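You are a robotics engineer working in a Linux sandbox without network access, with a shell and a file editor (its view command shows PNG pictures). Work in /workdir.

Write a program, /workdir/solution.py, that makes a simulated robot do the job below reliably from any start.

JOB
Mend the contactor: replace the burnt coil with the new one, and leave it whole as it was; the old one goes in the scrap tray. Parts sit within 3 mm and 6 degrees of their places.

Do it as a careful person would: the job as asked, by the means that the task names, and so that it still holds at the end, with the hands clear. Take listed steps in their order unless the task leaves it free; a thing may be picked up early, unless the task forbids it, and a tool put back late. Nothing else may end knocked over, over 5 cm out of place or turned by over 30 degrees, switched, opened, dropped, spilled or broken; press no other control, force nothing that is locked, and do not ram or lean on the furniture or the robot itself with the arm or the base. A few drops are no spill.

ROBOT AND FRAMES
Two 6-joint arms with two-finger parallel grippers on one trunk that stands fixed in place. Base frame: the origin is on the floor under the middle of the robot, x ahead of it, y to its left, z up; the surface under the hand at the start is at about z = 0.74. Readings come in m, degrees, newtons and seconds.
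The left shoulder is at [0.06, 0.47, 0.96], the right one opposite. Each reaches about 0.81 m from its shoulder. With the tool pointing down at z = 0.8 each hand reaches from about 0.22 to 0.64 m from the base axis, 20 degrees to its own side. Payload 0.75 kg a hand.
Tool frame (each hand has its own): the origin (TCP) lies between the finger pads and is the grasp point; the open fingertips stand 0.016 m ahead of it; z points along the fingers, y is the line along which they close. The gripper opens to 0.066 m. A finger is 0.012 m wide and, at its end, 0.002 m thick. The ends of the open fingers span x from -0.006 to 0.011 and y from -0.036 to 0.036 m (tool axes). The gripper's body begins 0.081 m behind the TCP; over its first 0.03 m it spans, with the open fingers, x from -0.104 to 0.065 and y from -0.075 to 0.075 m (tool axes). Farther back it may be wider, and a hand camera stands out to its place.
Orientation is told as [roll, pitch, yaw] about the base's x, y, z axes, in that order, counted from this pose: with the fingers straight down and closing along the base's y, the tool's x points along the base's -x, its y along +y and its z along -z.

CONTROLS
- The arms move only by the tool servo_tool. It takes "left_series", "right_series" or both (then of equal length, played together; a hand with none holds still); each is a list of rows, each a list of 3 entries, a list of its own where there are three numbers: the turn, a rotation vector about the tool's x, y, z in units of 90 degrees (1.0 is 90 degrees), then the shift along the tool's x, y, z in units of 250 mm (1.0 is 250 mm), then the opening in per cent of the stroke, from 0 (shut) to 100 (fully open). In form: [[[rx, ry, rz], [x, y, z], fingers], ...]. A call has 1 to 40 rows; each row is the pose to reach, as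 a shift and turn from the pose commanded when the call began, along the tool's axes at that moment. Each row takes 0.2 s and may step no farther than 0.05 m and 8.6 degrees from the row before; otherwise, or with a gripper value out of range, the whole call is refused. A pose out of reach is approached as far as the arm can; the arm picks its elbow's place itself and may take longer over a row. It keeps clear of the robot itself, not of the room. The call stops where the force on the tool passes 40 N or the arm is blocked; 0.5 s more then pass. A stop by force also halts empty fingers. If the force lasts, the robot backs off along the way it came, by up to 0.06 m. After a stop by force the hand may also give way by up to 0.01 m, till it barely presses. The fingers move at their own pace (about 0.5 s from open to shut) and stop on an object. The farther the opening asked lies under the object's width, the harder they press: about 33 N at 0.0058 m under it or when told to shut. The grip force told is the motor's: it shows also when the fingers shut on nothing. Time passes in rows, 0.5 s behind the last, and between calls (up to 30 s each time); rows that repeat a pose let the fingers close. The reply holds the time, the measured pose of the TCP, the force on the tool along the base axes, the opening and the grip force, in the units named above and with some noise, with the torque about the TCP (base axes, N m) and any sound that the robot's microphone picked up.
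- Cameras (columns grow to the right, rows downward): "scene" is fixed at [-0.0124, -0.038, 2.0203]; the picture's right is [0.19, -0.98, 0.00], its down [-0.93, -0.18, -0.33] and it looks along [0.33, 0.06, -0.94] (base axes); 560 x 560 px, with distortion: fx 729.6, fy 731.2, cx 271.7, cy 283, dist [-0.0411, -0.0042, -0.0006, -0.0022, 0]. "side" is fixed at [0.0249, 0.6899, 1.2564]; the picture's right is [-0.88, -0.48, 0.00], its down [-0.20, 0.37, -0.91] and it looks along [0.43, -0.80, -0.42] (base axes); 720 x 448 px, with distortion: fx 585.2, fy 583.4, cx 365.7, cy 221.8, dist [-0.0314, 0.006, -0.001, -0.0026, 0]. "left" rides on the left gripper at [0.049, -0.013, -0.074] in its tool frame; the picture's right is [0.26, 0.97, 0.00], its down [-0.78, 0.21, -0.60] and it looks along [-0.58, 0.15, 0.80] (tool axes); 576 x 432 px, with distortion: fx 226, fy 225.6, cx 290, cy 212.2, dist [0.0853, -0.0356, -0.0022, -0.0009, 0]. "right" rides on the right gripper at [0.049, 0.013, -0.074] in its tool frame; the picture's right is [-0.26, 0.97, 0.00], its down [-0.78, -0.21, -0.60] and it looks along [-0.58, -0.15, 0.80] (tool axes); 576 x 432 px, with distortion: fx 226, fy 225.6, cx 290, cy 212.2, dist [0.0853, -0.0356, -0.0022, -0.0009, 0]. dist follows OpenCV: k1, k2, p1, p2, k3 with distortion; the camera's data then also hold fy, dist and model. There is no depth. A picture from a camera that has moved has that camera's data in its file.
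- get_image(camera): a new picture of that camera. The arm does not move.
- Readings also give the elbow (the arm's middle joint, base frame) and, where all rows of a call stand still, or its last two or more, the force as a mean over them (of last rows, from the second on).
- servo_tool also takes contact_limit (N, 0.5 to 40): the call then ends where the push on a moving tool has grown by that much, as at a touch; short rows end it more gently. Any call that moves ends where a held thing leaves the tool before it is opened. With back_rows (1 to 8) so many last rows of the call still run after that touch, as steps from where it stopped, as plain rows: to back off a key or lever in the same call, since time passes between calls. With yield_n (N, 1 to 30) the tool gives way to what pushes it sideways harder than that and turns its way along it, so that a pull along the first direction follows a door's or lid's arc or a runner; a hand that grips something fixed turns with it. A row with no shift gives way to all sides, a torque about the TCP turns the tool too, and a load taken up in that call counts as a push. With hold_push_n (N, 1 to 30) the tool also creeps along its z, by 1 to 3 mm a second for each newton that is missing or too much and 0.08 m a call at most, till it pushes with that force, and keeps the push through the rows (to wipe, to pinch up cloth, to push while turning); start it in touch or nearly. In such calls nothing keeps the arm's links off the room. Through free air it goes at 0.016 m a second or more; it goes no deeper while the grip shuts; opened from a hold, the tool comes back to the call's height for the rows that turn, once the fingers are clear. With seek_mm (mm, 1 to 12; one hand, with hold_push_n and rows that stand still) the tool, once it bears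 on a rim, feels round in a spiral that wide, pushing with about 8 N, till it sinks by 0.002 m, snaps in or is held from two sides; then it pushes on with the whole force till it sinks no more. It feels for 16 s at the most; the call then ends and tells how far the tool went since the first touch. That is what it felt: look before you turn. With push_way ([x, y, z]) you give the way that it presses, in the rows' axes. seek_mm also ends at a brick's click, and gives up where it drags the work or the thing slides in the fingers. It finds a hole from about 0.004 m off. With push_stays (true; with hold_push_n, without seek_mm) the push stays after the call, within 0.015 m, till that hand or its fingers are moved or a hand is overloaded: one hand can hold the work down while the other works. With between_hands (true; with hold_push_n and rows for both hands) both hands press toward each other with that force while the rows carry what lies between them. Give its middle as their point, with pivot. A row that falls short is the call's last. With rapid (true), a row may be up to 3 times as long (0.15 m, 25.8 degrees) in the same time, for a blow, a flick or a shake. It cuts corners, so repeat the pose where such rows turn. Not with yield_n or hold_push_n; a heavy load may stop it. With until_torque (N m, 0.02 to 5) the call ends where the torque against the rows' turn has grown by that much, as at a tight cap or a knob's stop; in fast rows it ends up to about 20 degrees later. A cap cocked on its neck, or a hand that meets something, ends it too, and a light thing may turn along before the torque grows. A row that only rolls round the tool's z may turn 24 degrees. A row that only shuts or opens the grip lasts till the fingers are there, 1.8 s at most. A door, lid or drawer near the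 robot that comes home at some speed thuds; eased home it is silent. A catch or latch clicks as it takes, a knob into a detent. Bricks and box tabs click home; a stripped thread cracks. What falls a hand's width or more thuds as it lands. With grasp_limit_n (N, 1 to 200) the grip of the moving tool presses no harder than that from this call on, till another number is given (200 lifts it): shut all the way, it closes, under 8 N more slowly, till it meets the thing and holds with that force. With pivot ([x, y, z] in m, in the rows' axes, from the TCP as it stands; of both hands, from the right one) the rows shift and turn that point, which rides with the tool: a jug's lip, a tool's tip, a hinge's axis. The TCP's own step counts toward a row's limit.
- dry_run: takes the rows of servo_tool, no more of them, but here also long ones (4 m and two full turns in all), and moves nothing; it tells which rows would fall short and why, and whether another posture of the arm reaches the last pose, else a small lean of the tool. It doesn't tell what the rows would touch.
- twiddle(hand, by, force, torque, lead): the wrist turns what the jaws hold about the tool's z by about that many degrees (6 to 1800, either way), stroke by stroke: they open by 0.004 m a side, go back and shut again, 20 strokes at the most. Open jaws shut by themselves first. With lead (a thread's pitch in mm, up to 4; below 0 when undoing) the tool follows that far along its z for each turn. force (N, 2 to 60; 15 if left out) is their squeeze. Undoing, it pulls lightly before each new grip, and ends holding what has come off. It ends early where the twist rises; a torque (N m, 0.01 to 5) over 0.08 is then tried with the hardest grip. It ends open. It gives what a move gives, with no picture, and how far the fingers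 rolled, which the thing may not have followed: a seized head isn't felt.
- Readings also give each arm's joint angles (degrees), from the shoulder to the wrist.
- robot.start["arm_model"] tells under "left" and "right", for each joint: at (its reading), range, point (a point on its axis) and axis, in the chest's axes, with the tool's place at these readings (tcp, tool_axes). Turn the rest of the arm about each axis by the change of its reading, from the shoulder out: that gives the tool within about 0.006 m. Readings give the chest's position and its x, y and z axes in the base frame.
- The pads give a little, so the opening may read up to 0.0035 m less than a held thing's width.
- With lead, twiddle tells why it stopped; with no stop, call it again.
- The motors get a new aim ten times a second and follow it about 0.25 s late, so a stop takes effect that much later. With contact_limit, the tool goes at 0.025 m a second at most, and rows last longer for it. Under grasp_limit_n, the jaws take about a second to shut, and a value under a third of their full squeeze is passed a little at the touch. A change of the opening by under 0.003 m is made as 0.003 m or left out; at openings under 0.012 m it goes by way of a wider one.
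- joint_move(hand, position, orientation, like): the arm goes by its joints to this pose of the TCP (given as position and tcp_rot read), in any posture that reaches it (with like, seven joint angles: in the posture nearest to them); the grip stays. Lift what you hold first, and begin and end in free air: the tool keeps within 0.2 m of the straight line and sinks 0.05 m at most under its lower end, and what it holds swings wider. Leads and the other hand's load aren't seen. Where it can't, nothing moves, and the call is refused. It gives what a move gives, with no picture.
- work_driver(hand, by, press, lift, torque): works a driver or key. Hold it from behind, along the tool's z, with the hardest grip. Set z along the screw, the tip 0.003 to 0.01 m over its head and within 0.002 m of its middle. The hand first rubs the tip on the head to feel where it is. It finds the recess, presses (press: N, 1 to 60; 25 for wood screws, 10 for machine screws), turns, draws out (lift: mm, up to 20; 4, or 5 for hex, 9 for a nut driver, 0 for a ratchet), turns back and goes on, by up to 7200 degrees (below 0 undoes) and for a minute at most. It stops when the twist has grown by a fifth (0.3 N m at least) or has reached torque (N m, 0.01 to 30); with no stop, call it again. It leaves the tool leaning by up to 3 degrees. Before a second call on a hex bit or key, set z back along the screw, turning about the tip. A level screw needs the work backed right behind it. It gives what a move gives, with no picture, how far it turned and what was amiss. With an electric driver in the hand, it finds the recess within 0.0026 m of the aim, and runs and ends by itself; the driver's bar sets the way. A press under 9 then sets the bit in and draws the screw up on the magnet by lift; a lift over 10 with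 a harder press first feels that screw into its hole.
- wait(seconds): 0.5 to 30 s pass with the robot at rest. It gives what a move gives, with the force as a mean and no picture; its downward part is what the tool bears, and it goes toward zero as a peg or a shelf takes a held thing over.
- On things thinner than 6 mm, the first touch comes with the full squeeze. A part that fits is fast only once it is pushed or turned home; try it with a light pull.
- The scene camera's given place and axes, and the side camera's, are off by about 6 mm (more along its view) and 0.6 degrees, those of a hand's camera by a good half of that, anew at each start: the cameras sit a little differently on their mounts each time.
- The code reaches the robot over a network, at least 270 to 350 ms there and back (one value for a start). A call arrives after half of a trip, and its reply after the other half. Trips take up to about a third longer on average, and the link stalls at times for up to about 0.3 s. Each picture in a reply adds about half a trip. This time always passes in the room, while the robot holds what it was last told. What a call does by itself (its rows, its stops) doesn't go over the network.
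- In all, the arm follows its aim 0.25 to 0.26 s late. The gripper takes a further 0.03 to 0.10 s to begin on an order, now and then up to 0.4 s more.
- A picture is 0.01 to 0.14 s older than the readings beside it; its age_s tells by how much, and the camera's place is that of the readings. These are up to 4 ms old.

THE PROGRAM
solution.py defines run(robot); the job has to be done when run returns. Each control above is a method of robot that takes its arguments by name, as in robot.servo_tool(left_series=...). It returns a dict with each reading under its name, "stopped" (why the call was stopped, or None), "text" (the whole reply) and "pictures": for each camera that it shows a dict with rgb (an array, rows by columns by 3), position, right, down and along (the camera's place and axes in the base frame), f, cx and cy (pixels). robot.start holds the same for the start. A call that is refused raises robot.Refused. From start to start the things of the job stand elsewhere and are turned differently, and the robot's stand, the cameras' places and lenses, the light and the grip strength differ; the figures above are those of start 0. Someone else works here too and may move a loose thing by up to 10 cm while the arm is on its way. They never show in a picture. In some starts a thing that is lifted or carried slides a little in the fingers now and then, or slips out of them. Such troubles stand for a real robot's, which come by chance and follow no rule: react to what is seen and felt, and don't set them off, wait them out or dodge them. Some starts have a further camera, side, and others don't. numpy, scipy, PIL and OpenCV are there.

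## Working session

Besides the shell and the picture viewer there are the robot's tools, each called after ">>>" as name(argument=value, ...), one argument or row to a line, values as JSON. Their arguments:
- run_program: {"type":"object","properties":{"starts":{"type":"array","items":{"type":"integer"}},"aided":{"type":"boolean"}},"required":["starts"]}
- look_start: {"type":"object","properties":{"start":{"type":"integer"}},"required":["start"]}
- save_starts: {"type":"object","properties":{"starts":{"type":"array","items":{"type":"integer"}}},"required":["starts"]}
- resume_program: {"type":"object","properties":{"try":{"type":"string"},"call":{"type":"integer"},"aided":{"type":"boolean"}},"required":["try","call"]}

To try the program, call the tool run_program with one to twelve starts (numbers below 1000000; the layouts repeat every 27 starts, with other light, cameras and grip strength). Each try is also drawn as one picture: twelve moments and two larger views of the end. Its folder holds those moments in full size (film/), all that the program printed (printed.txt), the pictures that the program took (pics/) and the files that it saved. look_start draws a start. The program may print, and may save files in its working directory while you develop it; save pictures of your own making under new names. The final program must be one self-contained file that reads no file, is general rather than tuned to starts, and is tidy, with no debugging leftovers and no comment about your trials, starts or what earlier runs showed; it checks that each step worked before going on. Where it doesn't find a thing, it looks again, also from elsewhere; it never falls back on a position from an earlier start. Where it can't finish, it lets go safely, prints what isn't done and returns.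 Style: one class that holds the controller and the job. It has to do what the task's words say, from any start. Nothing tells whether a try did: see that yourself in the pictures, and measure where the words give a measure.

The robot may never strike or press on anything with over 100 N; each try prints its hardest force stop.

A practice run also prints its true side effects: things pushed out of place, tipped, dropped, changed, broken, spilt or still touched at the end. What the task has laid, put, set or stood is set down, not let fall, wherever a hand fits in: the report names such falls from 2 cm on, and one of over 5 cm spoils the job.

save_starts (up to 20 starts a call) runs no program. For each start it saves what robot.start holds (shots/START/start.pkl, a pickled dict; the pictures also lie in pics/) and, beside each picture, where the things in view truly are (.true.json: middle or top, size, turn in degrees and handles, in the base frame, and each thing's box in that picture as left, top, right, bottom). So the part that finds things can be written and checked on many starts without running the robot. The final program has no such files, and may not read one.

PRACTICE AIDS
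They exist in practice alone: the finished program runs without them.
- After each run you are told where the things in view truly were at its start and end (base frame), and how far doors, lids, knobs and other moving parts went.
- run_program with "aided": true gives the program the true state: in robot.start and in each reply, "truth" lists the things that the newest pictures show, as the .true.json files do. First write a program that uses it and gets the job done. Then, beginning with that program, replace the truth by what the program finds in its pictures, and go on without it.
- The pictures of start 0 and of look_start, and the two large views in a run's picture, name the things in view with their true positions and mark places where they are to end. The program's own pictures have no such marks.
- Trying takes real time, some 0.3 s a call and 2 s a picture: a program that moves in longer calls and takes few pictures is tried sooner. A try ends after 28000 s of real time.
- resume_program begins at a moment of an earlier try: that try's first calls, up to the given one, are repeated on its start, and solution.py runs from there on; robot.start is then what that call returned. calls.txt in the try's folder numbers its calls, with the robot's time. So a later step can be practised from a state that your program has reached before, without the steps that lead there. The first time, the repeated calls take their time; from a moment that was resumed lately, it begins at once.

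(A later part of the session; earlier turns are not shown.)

View /workdir/pics/scenes0.png

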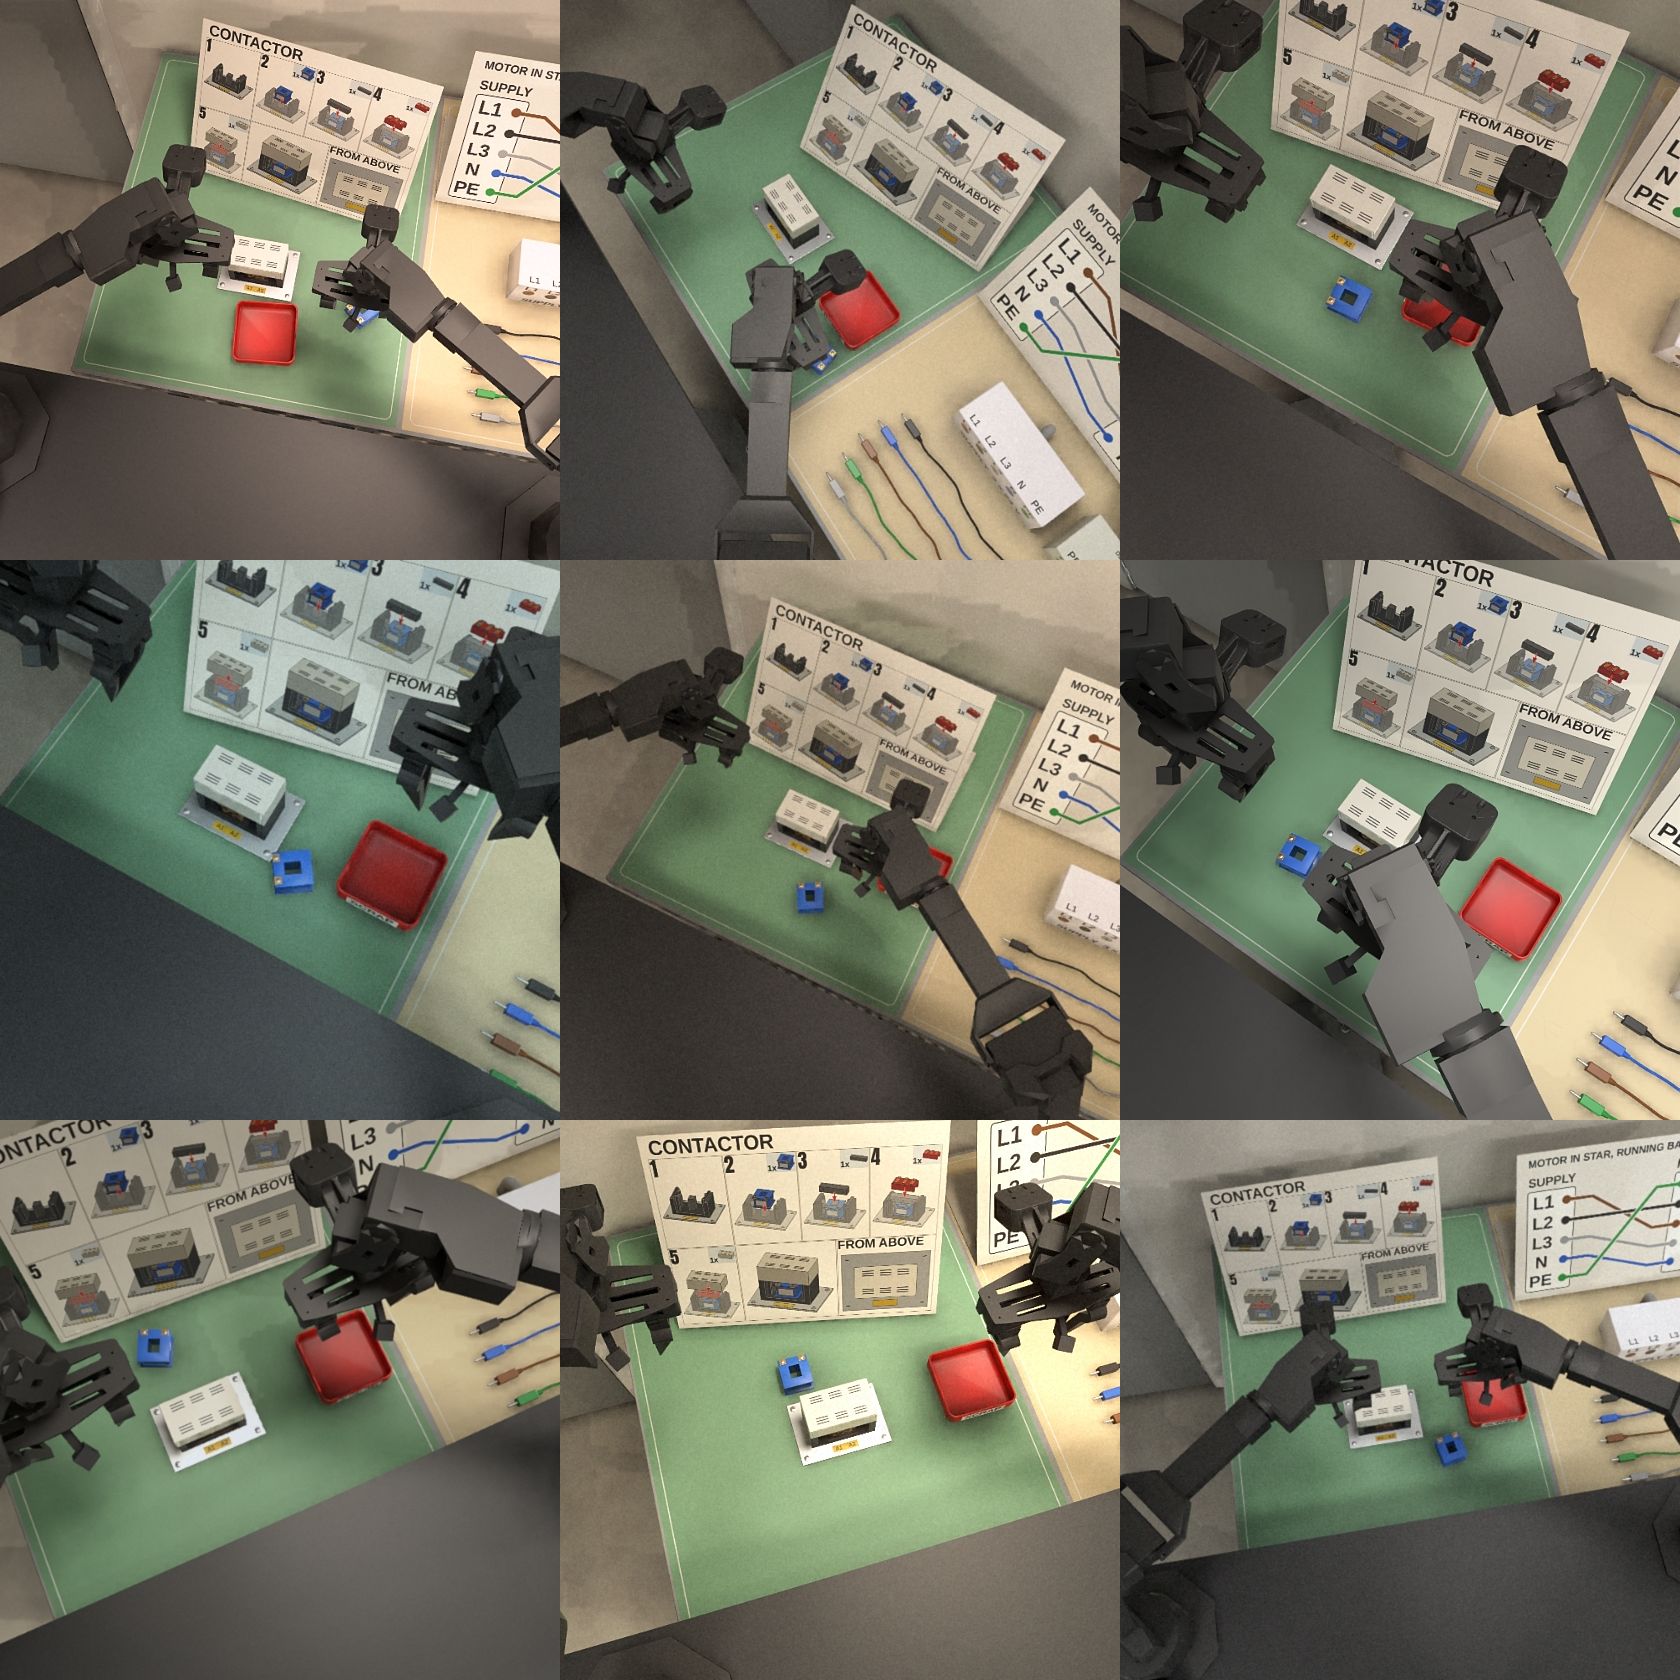

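View /workdir/pics/scenes1.png

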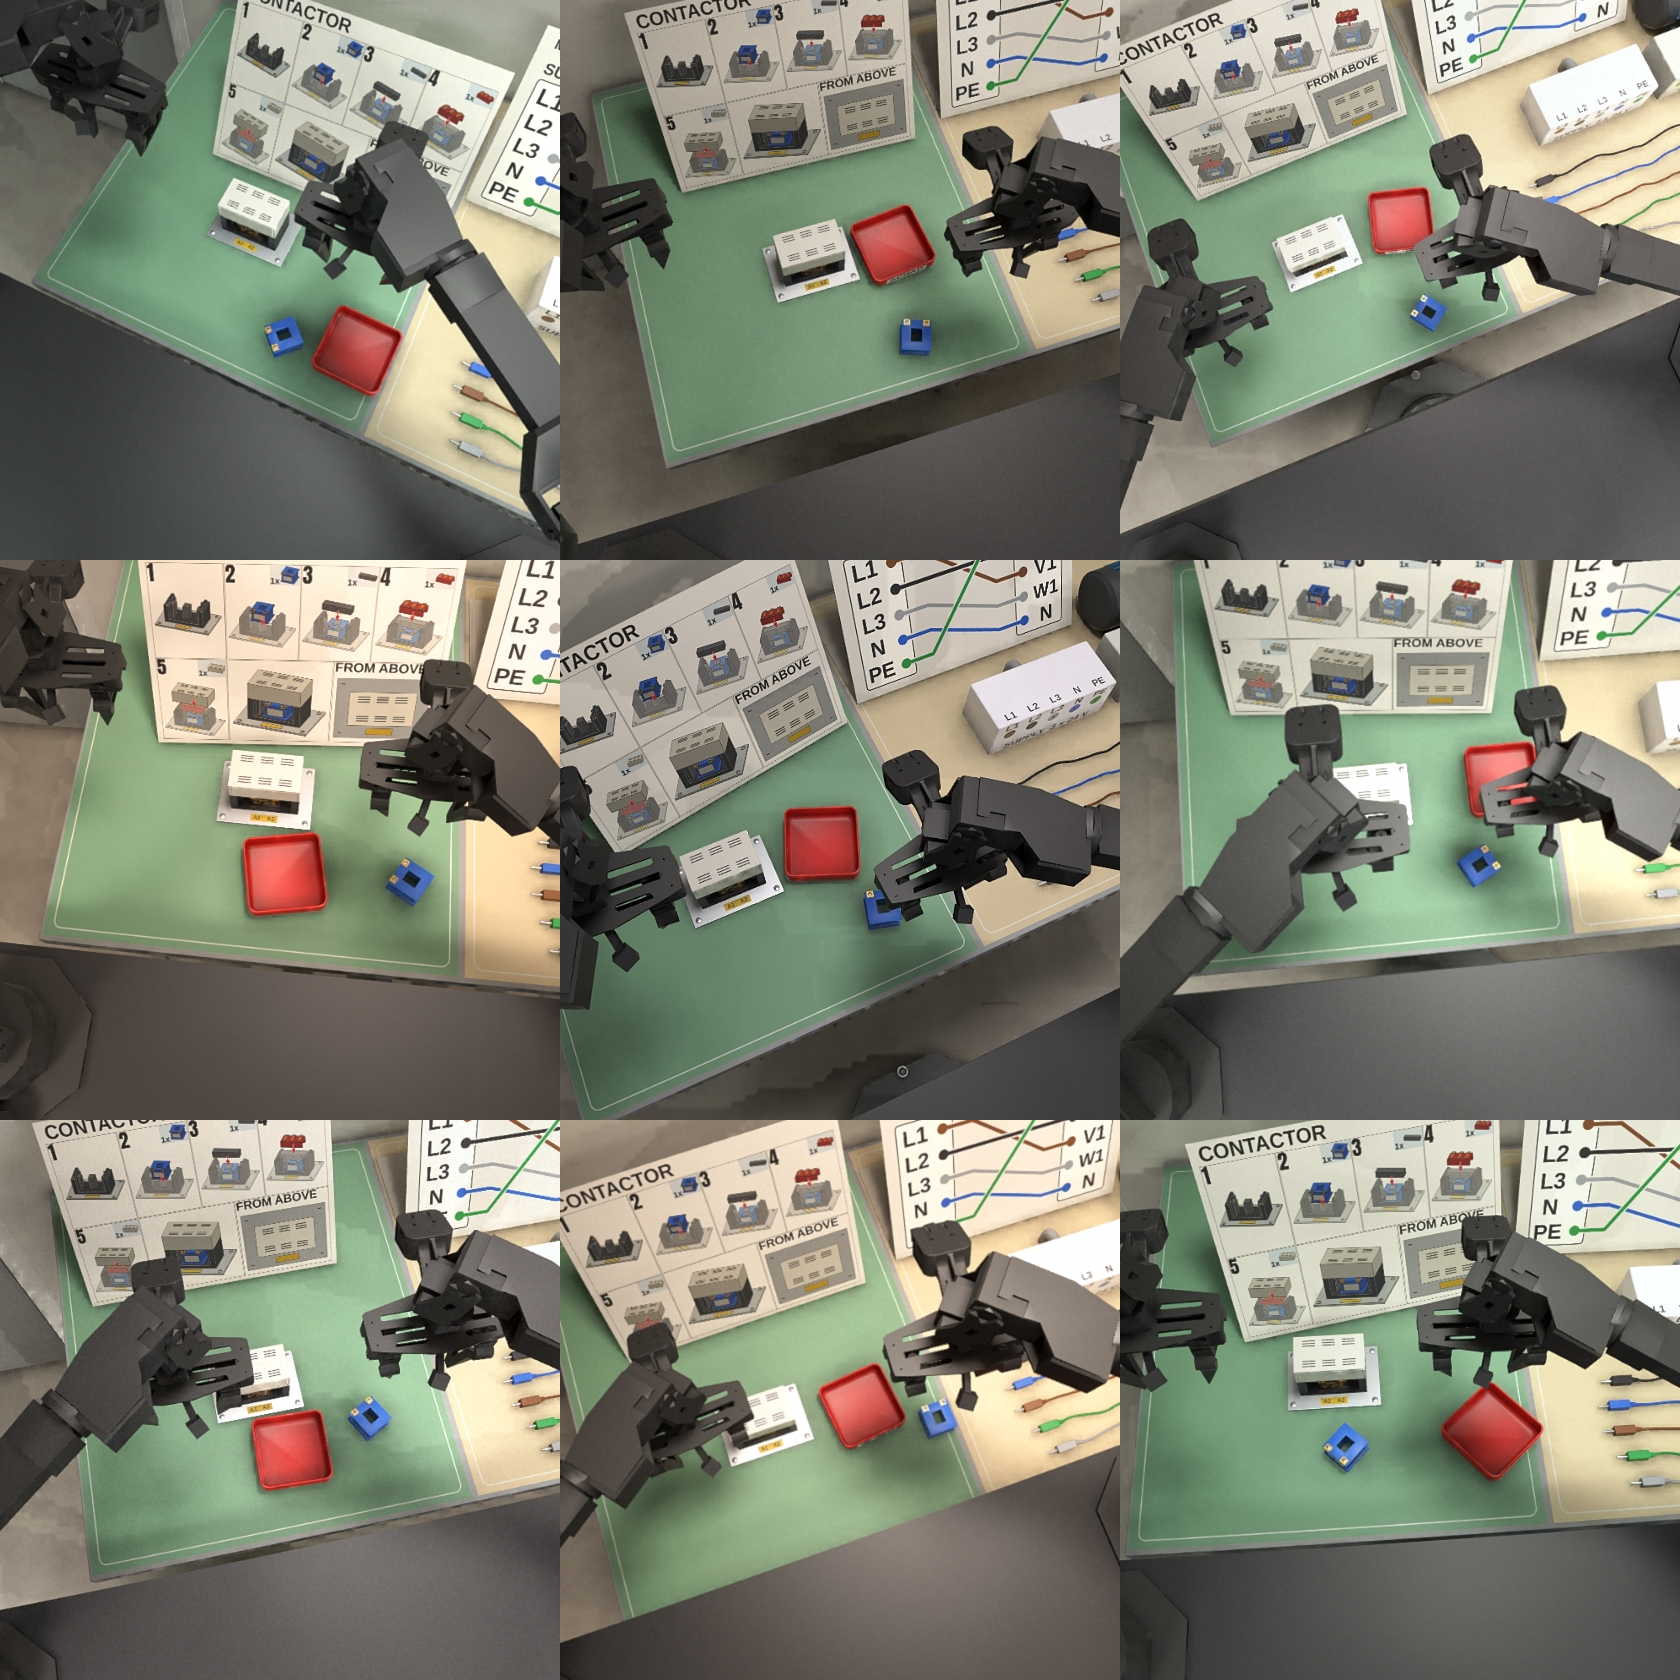

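View /workdir/pics/scenes2.png

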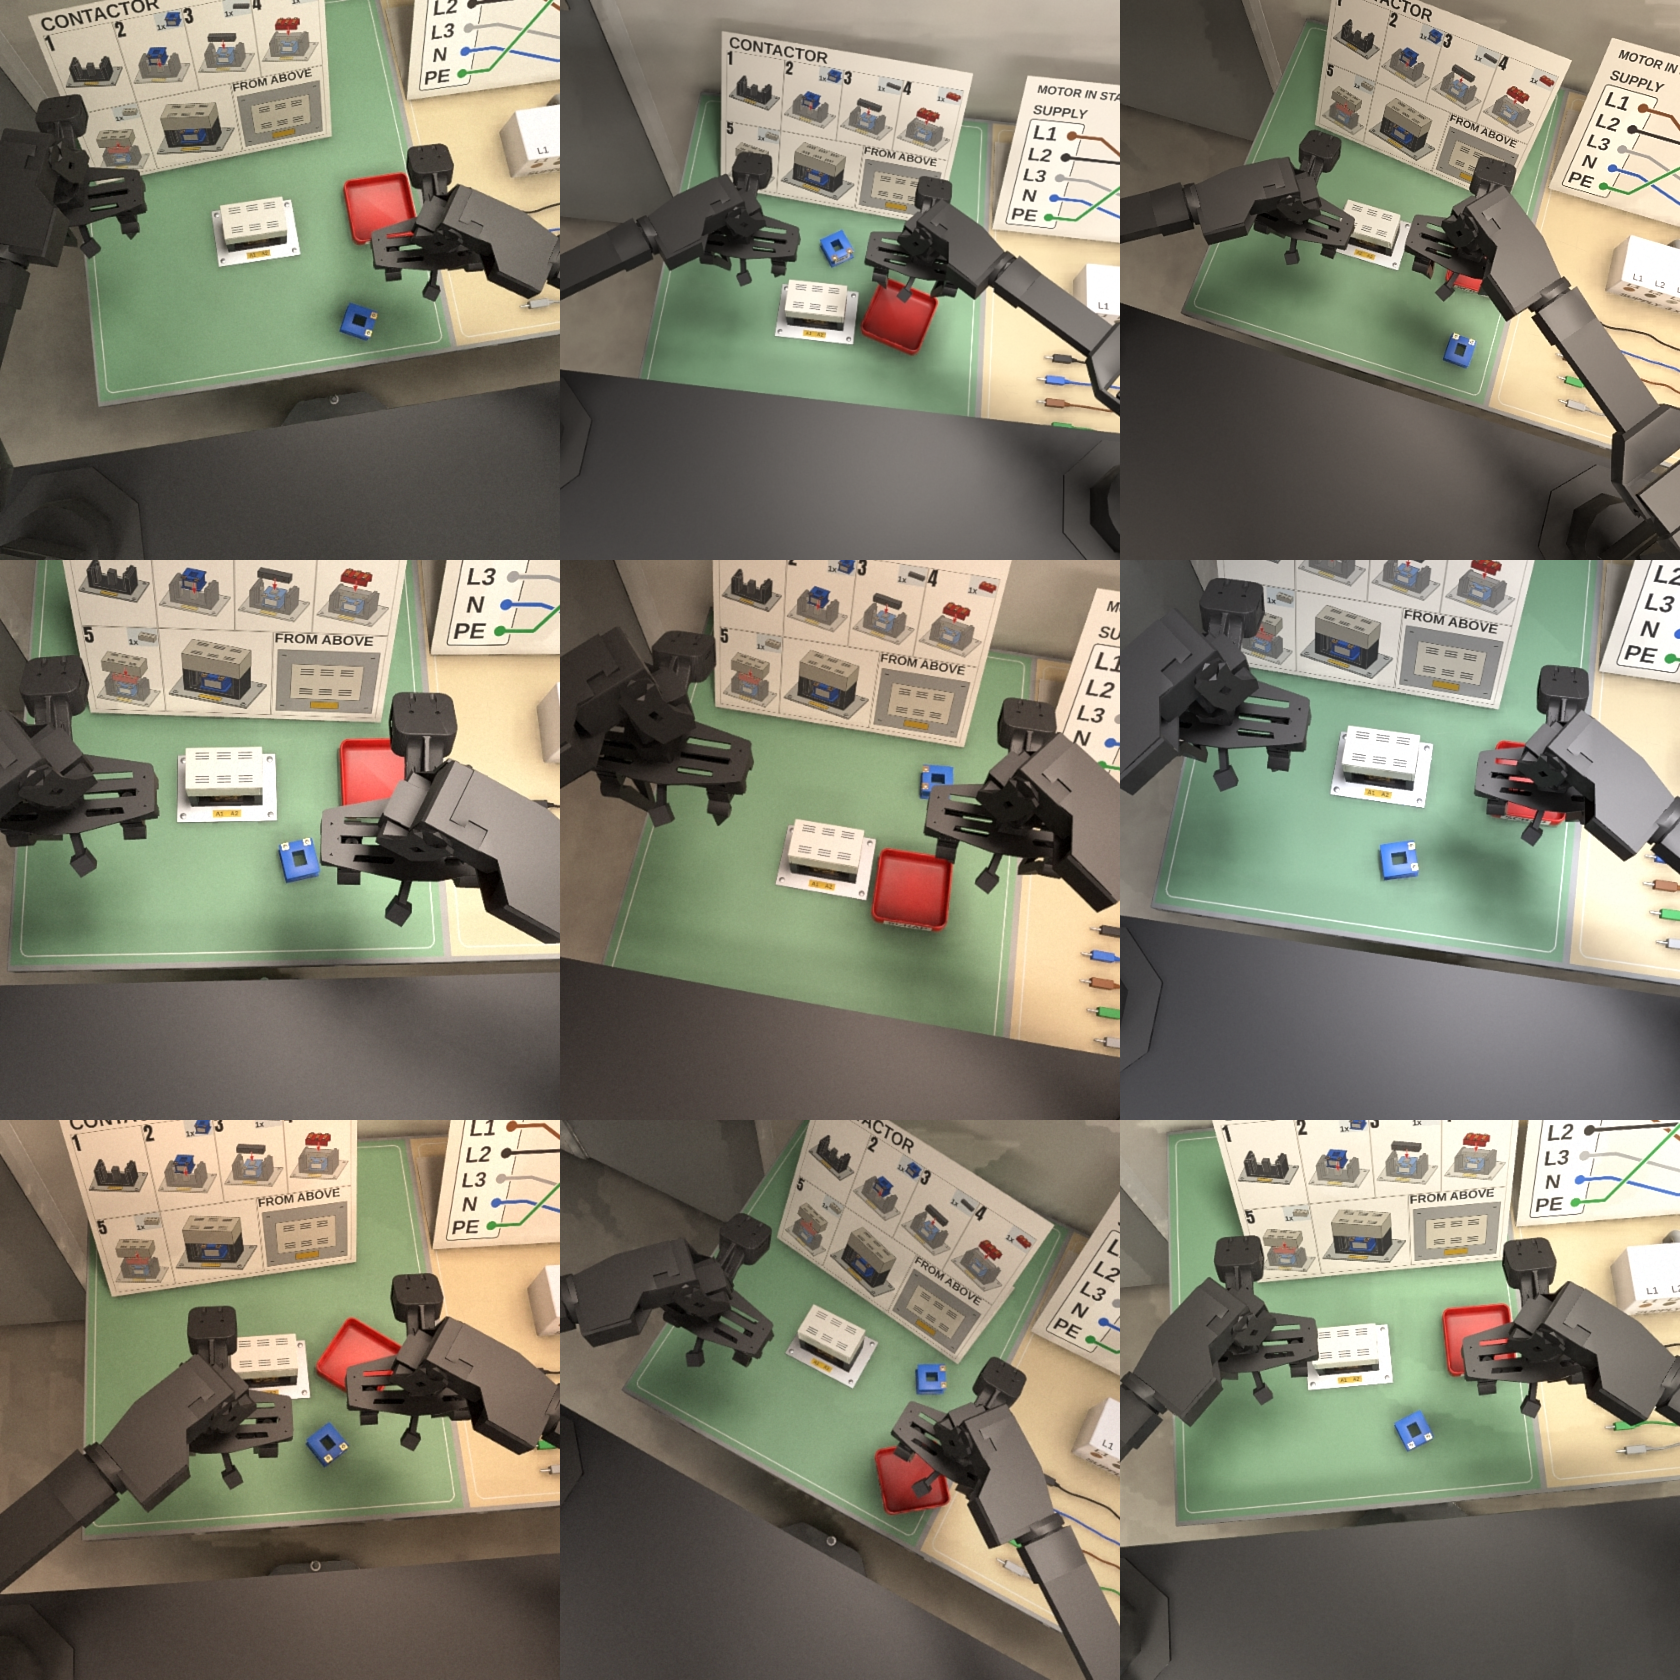

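```bash
cd /workdir && python3 -c "
import cv2,numpy as np
a=cv2.imread('shots/3/pics/000_scene.png')[0:220,180:540]
b=cv2.imread('shots/21/pics/000_scene.png')[0:280,70:430]
cv2.imwrite('pics/z.png',cv2.resize(np.vstack([a,b]),None,fx=3,fy=3,interpolation=cv2.INTER_CUBIC))
ims=[cv2.imread(f'/workdir/shots/{s}/pics/000_side.png') for s in range(6)]
print([i.shape for i in ims])
"
```

```text
[(448, 720, 3), (448, 720, 3), (448, 720, 3), (448, 720, 3), (448, 720, 3), (448, 720, 3)]
```

View /workdir/pics/z.png

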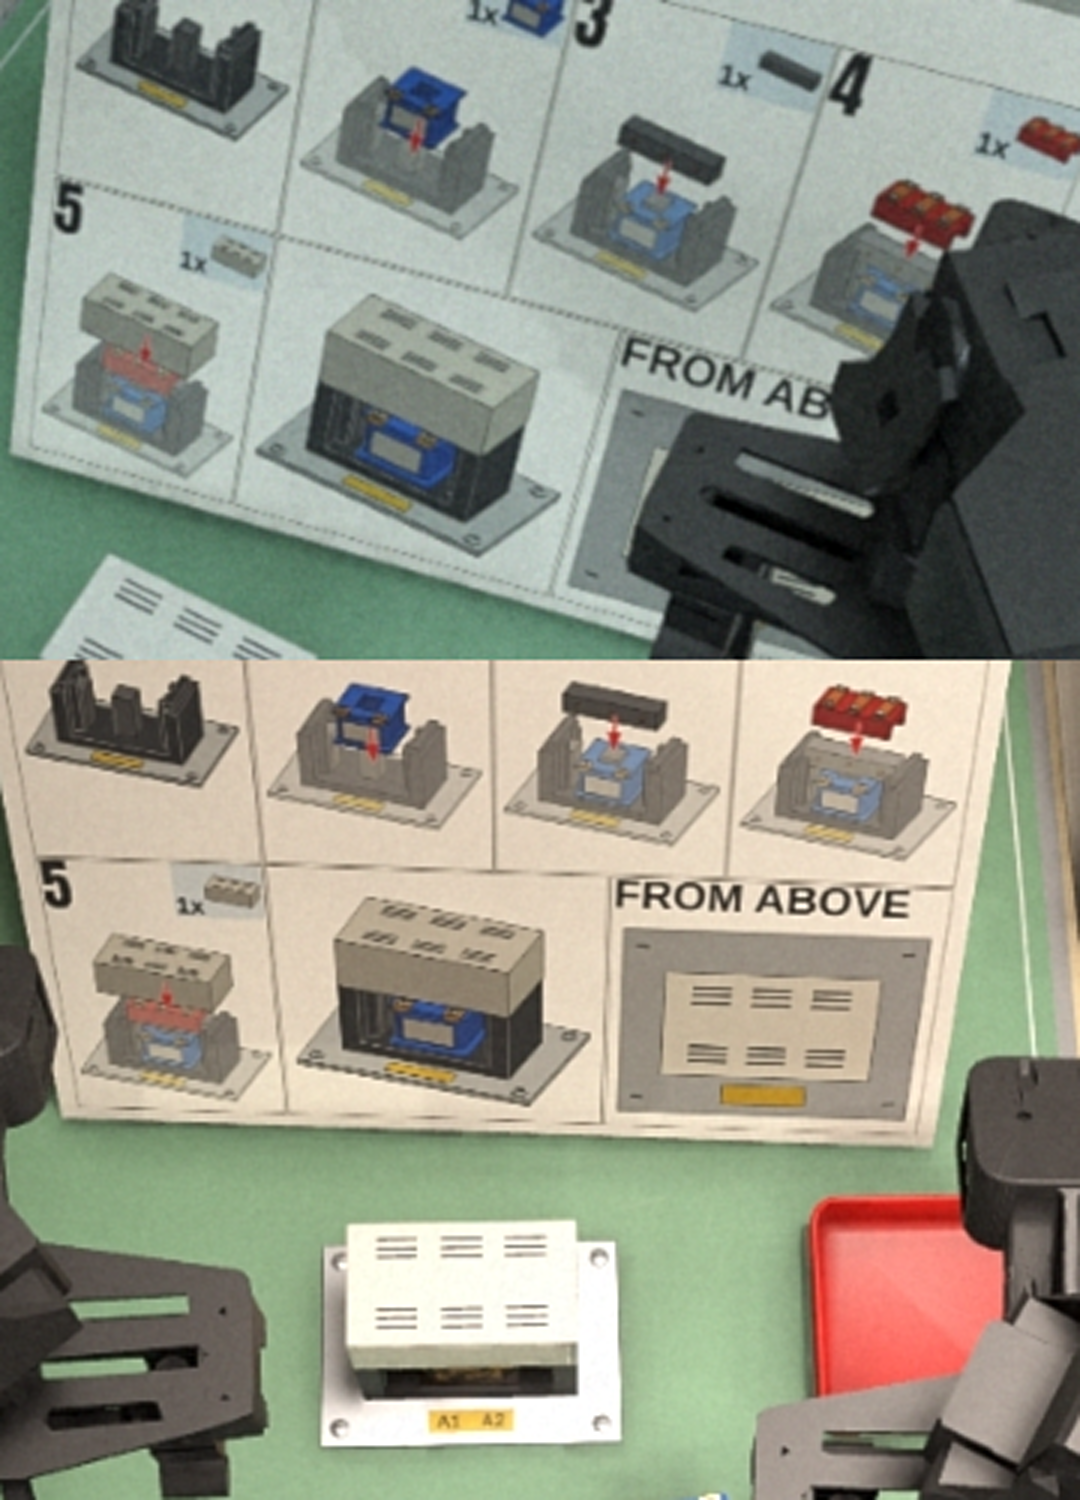

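```bash
mkdir -p /workdir/dev && cd /workdir && cat > dev/base.py <<'EOF'
import numpy as np, pickle, cv2, time
from scipy.spatial.transform import Rotation as Rot
R0=np.diag([-1.,1,-1])
def rpy(r,p,y): return Rot.from_euler('xyz',[r,p,y],degrees=True).as_matrix()@R0
class X:
    def __init__(s,robot):
        s.r=robot; s.last=robot.start; s.n=0; s.log=[]
        s.cmd={h:s.pose(h) for h in('left','right')}
        s.grip={h:100. for h in s.cmd}
    def pose(s,h):
        return np.array(s.last[h+'_position']),rpy(*s.last[h+'_tcp_rot'])
    def rows(s,h,p,R,g=None,step=.03,ang=7.,hold=0):
        p0,Ra=s.cmd[h]
        d=Ra.T@(np.array(p)-p0); w=Rot.from_matrix(Ra.T@R).as_rotvec(degrees=True)
        n=int(max(1,np.ceil(np.linalg.norm(d)/step),np.ceil(np.linalg.norm(w)/ang)))
        g=s.grip[h] if g is None else g
        rows=[[list(w*k/n/90),list(d*k/n/.25),g] for k in range(1,n+1)]
        return rows+[rows[-1]]*hold
    def move(s,h,p,R=None,g=None,step=.03,ang=7.,hold=0,**kw):
        R=s.cmd[h][1] if R is None else R
        rows=s.rows(h,p,R,g,step,ang,hold)
        t=time.time()
        s.last=s.r.servo_tool(**{h+'_series':rows},**kw)
        s.cmd[h]=(np.array(p,float),R)
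        if g is not None: s.grip[h]=g
        s.show(h,'move')
        return s.last
    def show(s,h,tag):
        L=s.last;p,R=s.pose(h)
        print(tag,h,'t',L['time'],'cmd',np.round(s.cmd[h][0],4),'err',np.round((p-s.cmd[h][0])*1000,1),'rerr',np.round(Rot.from_matrix(R@s.cmd[h][1].T).as_rotvec(degrees=True),1),'F',L[h+'_wrist_force'],'w',L[h+'_grip_width'],L[h+'_gripper_force'],'q',L[h+'_joint angles'],L['stopped'],list(L.get('pictures',{})))
    def snap(s,cam,tag=''):
        o=s.r.get_image(camera=cam)
        d=dict(pic=o['pictures'][cam],read={k:v for k,v in s.last.items() if k not in('pictures','arm_model')},own={k:v for k,v in o.items() if k!='pictures'},tag=tag,cam=cam)
        pickle.dump(d,open(f'snap_{s.n:03d}_{cam}_{tag}.pkl','wb')); s.n+=1
        return o
EOF
cat dev/base.py > solution.py && cat >> solution.py <<'EOF'
def run(robot):
    x=X(robot)
    print(robot.start.keys())
    T={t['name']:t for t in robot.start['truth'] if 'centre' in t}
    c=np.array(T['arc cover']['centre'])
    x.move('right',[0.30,-0.30,1.0],rpy(0,0,0))
    print(x.last['text']); print(x.last.keys())
    x.move('left',[0.30,0.36,1.0],rpy(0,0,0))
    o=x.snap('scene','clear'); print(o['text']); print(o.keys()); print(o.get('truth'))
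    for yaw in (-90,90):
        x.move('left',[c[0]-.03,c[1]+.03,0.95],rpy(0,0,yaw))
        x.move('left',[c[0],c[1],0.92],rpy(0,0,yaw))
        x.snap('left','a')
        x.move('left',[c[0],c[1],0.875],rpy(0,0,yaw))
        x.snap('left','b')
        x.last=robot.wait(seconds=2); x.show('left','wait')
        x.snap('side','b')
        x.move('left',[c[0]-.03,c[1]+.03,0.95],rpy(0,0,yaw))
        x.move('left',[c[0]-.03,c[1]+.03,0.95],rpy(0,0,0))
    x.move('left',[c[0]-.07,c[1],0.90],rpy(0,0,0))
    x.snap('left','front')
    x.move('left',[c[0]-.07,c[1],0.83],rpy(0,0,0))
    x.snap('left','front')
    print(robot.dry_run(left_series=x.rows('left',[c[0],c[1]-.2,0.83],rpy(0,0,0)))['text'])
EOF
```

```text
(no output)
```

>>> run_program(
  starts=[4],
  aided=true,
)

```text
start 4: the program ran to its end; ended at 39 s after 26 calls; force stops 0; side effects: none; picture: runs/003_start4/film.png
truly, at the start (base frame, m): new coil middle [0.329, 0.031, 0.755], turned 119.0 degrees; arc cover middle [0.45, 0.095, 0.809], turned -90.0 degrees; burnt coil middle [0.45, 0.095, 0.767], turned -90.0 degrees; scrap tray top [0.455, -0.12, 0.744], turned -90.0 degrees; scrap tray middle [0.455, -0.12, 0.755], turned -90.0 degrees; brown plug middle [0.335, -0.321, 0.746], turned -90.0 degrees; blue plug middle [0.375, -0.321, 0.746], turned -90.0 degrees; green plug middle [0.295, -0.333, 0.746], turned -90.0 degrees; leaflet middle [0.654, 0.085, 0.873], turned -92.0 degrees; black plug middle [0.415, -0.333, 0.746], turned -90.0 degrees; grey plug middle [0.255, -0.345, 0.746], turned -90.0 degrees
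truly, at the end (base frame, m): new coil middle [0.329, 0.031, 0.755], turned 119.0 degrees; arc cover middle [0.45, 0.095, 0.809], turned -90.0 degrees; burnt coil middle [0.45, 0.095, 0.767], turned -90.0 degrees; scrap tray top [0.455, -0.12, 0.744], turned -90.0 degrees; scrap tray middle [0.455, -0.12, 0.755], turned -90.0 degrees; green plug middle [0.295, -0.333, 0.746], turned -90.0 degrees; brown plug middle [0.335, -0.321, 0.746], turned -90.0 degrees; grey plug middle [0.255, -0.345, 0.746], turned -90.0 degrees; leaflet middle [0.654, 0.085, 0.873], turned -92.0 degrees; blue plug middle [0.375, -0.321, 0.746], turned -90.0 degrees; black plug middle [0.415, -0.333, 0.746], turned -90.0 degrees
.7  2.2] rerr [-0.1 -0.5  0.6] F [-14.4, 14.6, -5.3] w 0.066 0.1 q [43.8, 29.2, 0.0, 68.5, -0.3, 81.8, -45.6] None []
move left t 9.8 cmd [0.45  0.095 0.92 ] err [1.  0.6 3. ] rerr [ 0.  -0.4  0.4] F [-15.2, 14.1, -2.9] w 0.066 0.1 q [43.9, 40.9, 0.0, 53.9, -0.3, 85.0, -45.7] None []
move left t 11.5 cmd [0.45  0.095 0.875] err [ 2.6 -0.9  7.3] rerr [-0.3 -0.7  0.4] F [3.9, -3.4, 5.6] w 0.066 0.1 q [43.9, 42.7, 0.0, 58.5, -0.3, 78.2, -45.7] None []
wait left t 14.8 cmd [0.45  0.095 0.875] err [ 2.3 -1.1  5.9] rerr [-0.2 -0.6  0.3] F [2.0, -0.8, 4.2] w 0.066 0.0 q [43.9, 42.8, 0.0, 58.6, -0.3, 78.1, -45.7] None []
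move left t 16.6 cmd [0.42  0.125 0.95 ] err [  2.6  -1.9 -13.2] rerr [0.8 0.4 0.3] F [16.2, -14.6, 0.2] w 0.066 0.0 q [43.9, 31.8, 0.0, 67.2, -0.3, 81.9, -45.8] None []
move left t 20.3 cmd [0.42  0.125 0.95 ] err [  0.6  -0.1 -13.4] rerr [ 1.3  0.8 -0.4] F [10.7, -11.9, -0.9] w 0.066 0.1 q [43.9, 31.6, 0.0, 67.5, -0.3, 82.3, 43.5] None []
move left t 23.7 cmd [0.42  0.125 0.95 ] err [  0.5   0.1 -12.4] rerr [ 1.3  0.8 -0.4] F [10.3, -9.3, -2.2] w 0.066 0.0 q [43.9, 31.5, 0.0, 67.6, -0.3, 82.3, 133.5] None []
move left t 24.9 cmd [0.45  0.095 0.92 ] err [-0.7  1.3  2.9] rerr [ 0.1 -0.4 -0.2] F [-17.4, 17.7, -3.9] w 0.066 0.1 q [43.9, 40.5, 0.0, 54.7, -0.3, 84.6, 133.7] None []
move left t 26.6 cmd [0.45  0.095 0.875] err [ 1.6 -1.1  7.8] rerr [-0.2 -0.7 -0.2] F [3.6, -2.9, 5.3] w 0.066 0.1 q [44.0, 42.5, 0.0, 58.7, -0.3, 78.2, 133.7] None []
wait left t 29.9 cmd [0.45  0.095 0.875] err [ 1.4 -0.7  6.1] rerr [-0.1 -0.6 -0.2] F [0.3, -0.9, 3.7] w 0.066 0.0 q [44.0, 42.6, 0.0, 58.9, -0.3, 78.0, 133.7] None []
move left t 31.8 cmd [0.42  0.125 0.95 ] err [  2.4  -1.9 -12.9] rerr [ 0.9  0.4 -0.2] F [15.4, -15.3, -1.3] w 0.066 0.1 q [43.9, 31.8, 0.0, 67.2, -0.3, 81.9, 133.7] None []
move left t 35.2 cmd [0.42  0.125 0.95 ] err [  0.1  -0.6 -12.4] rerr [1.1 0.8 0.5] F [13.0, -12.0, -0.4] w 0.066 0.0 q [43.9, 31.5, 0.0, 67.5, -0.2, 82.3, 44.3] None []
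move left t 36.6 cmd [0.38  0.095 0.9  ] err [ 1.1 -0.1  0.1] rerr [ 0.4 -0.1  0. ] F [5.8, -5.6, 2.2] w 0.066 0.0 q [49.6, 31.3, 0.0, 75.3, -0.3, 73.7, 49.6] None []
move left t 38.5 cmd [0.38  0.095 0.83 ] err [ 1.8 -1.9  8.5] rerr [-0.2 -0.6 -0.1] F [0.8, -3.1, 5.0] w 0.066 0.1 q [49.6, 35.8, 0.0, 80.0, -0.3, 63.7, 49.6] None []
left hand would fall short: row 5, 6, 7, 8 (row 5: joint 2 at its end (1 is at the shoulder); short by 0.019 m and 0.0 degrees; no clear posture reaches the last pose from here)
```

```bash
cd /workdir/runs/003_start4 && ls -R . | head -80 && head -c 3500 printed.txt && cat calls.txt | cut -c1-200 | head
```

```text
.:
calls.txt
film
film.png
pics
printed.txt
snap_000_scene_clear.pkl
snap_001_left_a.pkl
snap_002_left_b.pkl
snap_003_side_b.pkl
snap_004_left_a.pkl
snap_005_left_b.pkl
snap_006_side_b.pkl
snap_007_left_front.pkl
snap_008_left_front.pkl
solution.py

./film:
00_0s.png
01_5s.png
02_5s.png
03_10s.png
04_15s.png
05_20s.png
06_20s.png
07_27s.png
08_32s.png
09_37s.png
10_37s.png
11_39s.png

./pics:
000_left.json
000_left.png
000_right.json
000_right.png
000_scene.json
000_scene.png
000_side.json
000_side.png
003_scene.json
003_scene.png
007_left.json
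007_left.png
009_left.json
009_left.png
011_side.json
011_side.png
018_left.json
018_left.png
021_left.json
021_left.png
023_side.json
023_side.png
028_left.json
028_left.png
031_left.json
031_left.png
dict_keys(['stopped', 'text', 'time', 'left_position', 'left_tcp_rot', 'left_wrist_force', 'left_moment', 'left_grip_width', 'left_gripper_force', 'left_joint angles', 'left_elbow', 'right_position', 'right_tcp_rot', 'right_wrist_force', 'right_moment', 'right_grip_width', 'right_gripper_force', 'right_joint angles', 'right_elbow', 'chest position', 'chest axes', 'truth', 'pictures', 'arm_model'])
move right t 2.4 cmd [ 0.3 -0.3  1. ] err [ 0.2  1.7 -1.5] rerr [0.  0.4 0. ] F [11.7, 8.6, 2.3] w 0.066 0.1 q [35.4, -10.4, 0.0, 113.4, 0.3, 77.4, 35.2] None []
time: 2.4
left_position: [0.4039, 0.2437, 1.0095]
left_tcp_rot: [0.4, 0.5, -0.1]
left_wrist_force: [-1.8, 0.8, -1.6]
left_moment: [-0.08, -0.21, -0.01]
left_grip_width: 0.066
left_gripper_force: 0.1
left_joint angles: [33.4, 11.0, 0.0, 85.4, -0.1, 84.2, 33.2]
left_elbow: [0.1569, 0.4059, 1.2429]
right_position: [0.3002, -0.2983, 0.9985]
right_tcp_rot: [0.0, 0.4, 0.0]
right_wrist_force: [11.7, 8.6, 2.3]
right_moment: [0.07, -0.25, -0.02]
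right_grip_width: 0.066
right_gripper_force: 0.1
right_joint angles: [35.4, -10.4, 0.0, 113.4, 0.3, 77.4, 35.2]
right_elbow: [0.064, -0.4669, 1.266]
right joints allow a turn about the tool's z of: [140.0, -210.0]
chest position: [0.0, 0.0002, 0.96]
chest axes: [[1.0, 0.0, 0.0], [0.0, 1.0, 0.0], [0.0, 0.0, 1.0]]
dict_keys(['stopped', 'text', 'time', 'left_position', 'left_tcp_rot', 'left_wrist_force', 'left_moment', 'left_grip_width', 'left_gripper_force', 'left_joint angles', 'left_elbow', 'right_position', 'right_tcp_rot', 'right_wrist_force', 'right_moment', 'right_grip_width', 'right_gripper_force', 'right_joint angles', 'right_elbow', "right joints allow a turn about the tool's z of", 'chest position', 'chest axes', 'truth', 'pictures'])
move left t 4.4 cmd [0.3  0.36 1.  ] err [ 1.9 -2.4 -1.6] rerr [0.1 0.4 0.1] F [10.8, -6.6, 4.0] w 0.066 0.1 q [24.8, -15.8, 0.0, 118.6, 0.1, 77.6, 24.9] None []
taken
dict_keys(['stopped', 'text', 'taken', 'truth', 'pictures'])
[{'name': 'new coil', 'centre': [0.329, 0.031, 0.755], 'size': [0.046, 0.048, 0.03], 'yaw': 119.0, 'tilt': 0, 'foot_top_z': [0.74, 0.77]}, {'name': 'arc cover', 'centre': [0.45, 0.095, 0.809], 'size': [0.1, 0.056, 0.033], 'yaw': -90.0, 'tilt': 0, 'foot_top_z': [0.792, 0.825]}, {'name': 'burnt coil', 'centre': [0.45, 0.095, 0.767], 'size': [0.046, 0.048, 0.03], 'yaw': -90.0, 'tilt': 0, 'foot_top_z': [0.752, 0.782]}, {'name': 'scrap tray', 'top': [0.455, -0.12, 0.744], 'size': [0.1, 0.1], 'yaw': -90.0}, {'name': 'green plug', 'centre': [0.295, -0.333, 0.746], 'size': [0.013, 0.013, 0.048], 'yaw': -90.0, 'tilt': 90, 'foot_top_z': [0.74, 0.753]}, {'name': 'brown plug', 'centre': [0.335, -0.321, 0.746], 'size': [0.013, 0.013, 0.048], 'yaw': -90.0, 'tilt': 90, 'foot_top_z': [0.74, 0.753]}, {'name': 'grey plug', 'centre':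 [0.255, -0.345, 0.746], 'size': [0.013, 0.013, 0.048], 'yaw': -90.0, 'tilt': 90, 'foot_top_z': [0.74, 0.753]}, {'name': 'blue plug', 'centre': [0.375, -0.321, 0.746], 'size': [0.013, 0.013, 0.048], 'yaw': -90.0, 'tilt': 90, 'foot_top_z': [0.74, 0.753]}, {'name': 'black plug', 'centre': [0.415, -0.333, 0.746], 'size': [0.013, 0.013, 0.048], 'yaw': -90.0, 'tilt': 90, 'foot_top_z': [0.74, 0.753]}, {'name': 'scrap tray', 'centre': [0.455, -0.12, 0.755], 'size': [0.11, 0.11, 0.03], 'yaw': -90.0, 'tilt': 0, 'foot_top_z': [0.74, 0.77]}]
move left t 8.3 cmd [0.42  0.125 0.95 ] err [-0.5  1.7  2.2] rerr [-0.1 -0.5  0.6] F [-14.4, 14.6, -5.3] w 0.066 0.1 q [43.8, 29.2, 0.0, 68.5, -0.3, 811 2.4 s servo_tool
2 4.4 s servo_tool
3 4.8 s get_image
4 8.3 s servo_tool
5 9.8 s servo_tool
6 10.1 s get_image
7 11.5 s servo_tool
8 11.8 s get_image
9 14.8 s wait
10 15.1 s get_image
```

```bash
cd /workdir && cat > dev/mont.py <<'EOF'
import sys,cv2,numpy as np
def mont(ims,cols,out,scale=1):
    h=max(i.shape[0] for i in ims);w=max(i.shape[1] for i in ims)
    ims=[np.pad(i,((0,h-i.shape[0]),(0,w-i.shape[1]),(0,0))) for i in ims]
    while len(ims)%cols: ims.append(np.zeros_like(ims[0]))
    g=np.vstack([np.hstack(ims[k:k+cols]) for k in range(0,len(ims),cols)])
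    if scale!=1: g=cv2.resize(g,None,fx=scale,fy=scale,interpolation=cv2.INTER_CUBIC if scale>1 else cv2.INTER_AREA)
    cv2.imwrite(out,g)
if __name__=='__main__':
    mont([cv2.imread(f) for f in sys.argv[3:]],int(sys.argv[1]),'/workdir/pics/m.png',float(sys.argv[2]))
EOF
cd runs/003_start4/pics && python3 /workdir/dev/mont.py 2 1.2 007_left.png 009_left.png 018_left.png 021_left.png 028_left.png 031_left.png
```

```text
(no output)
```

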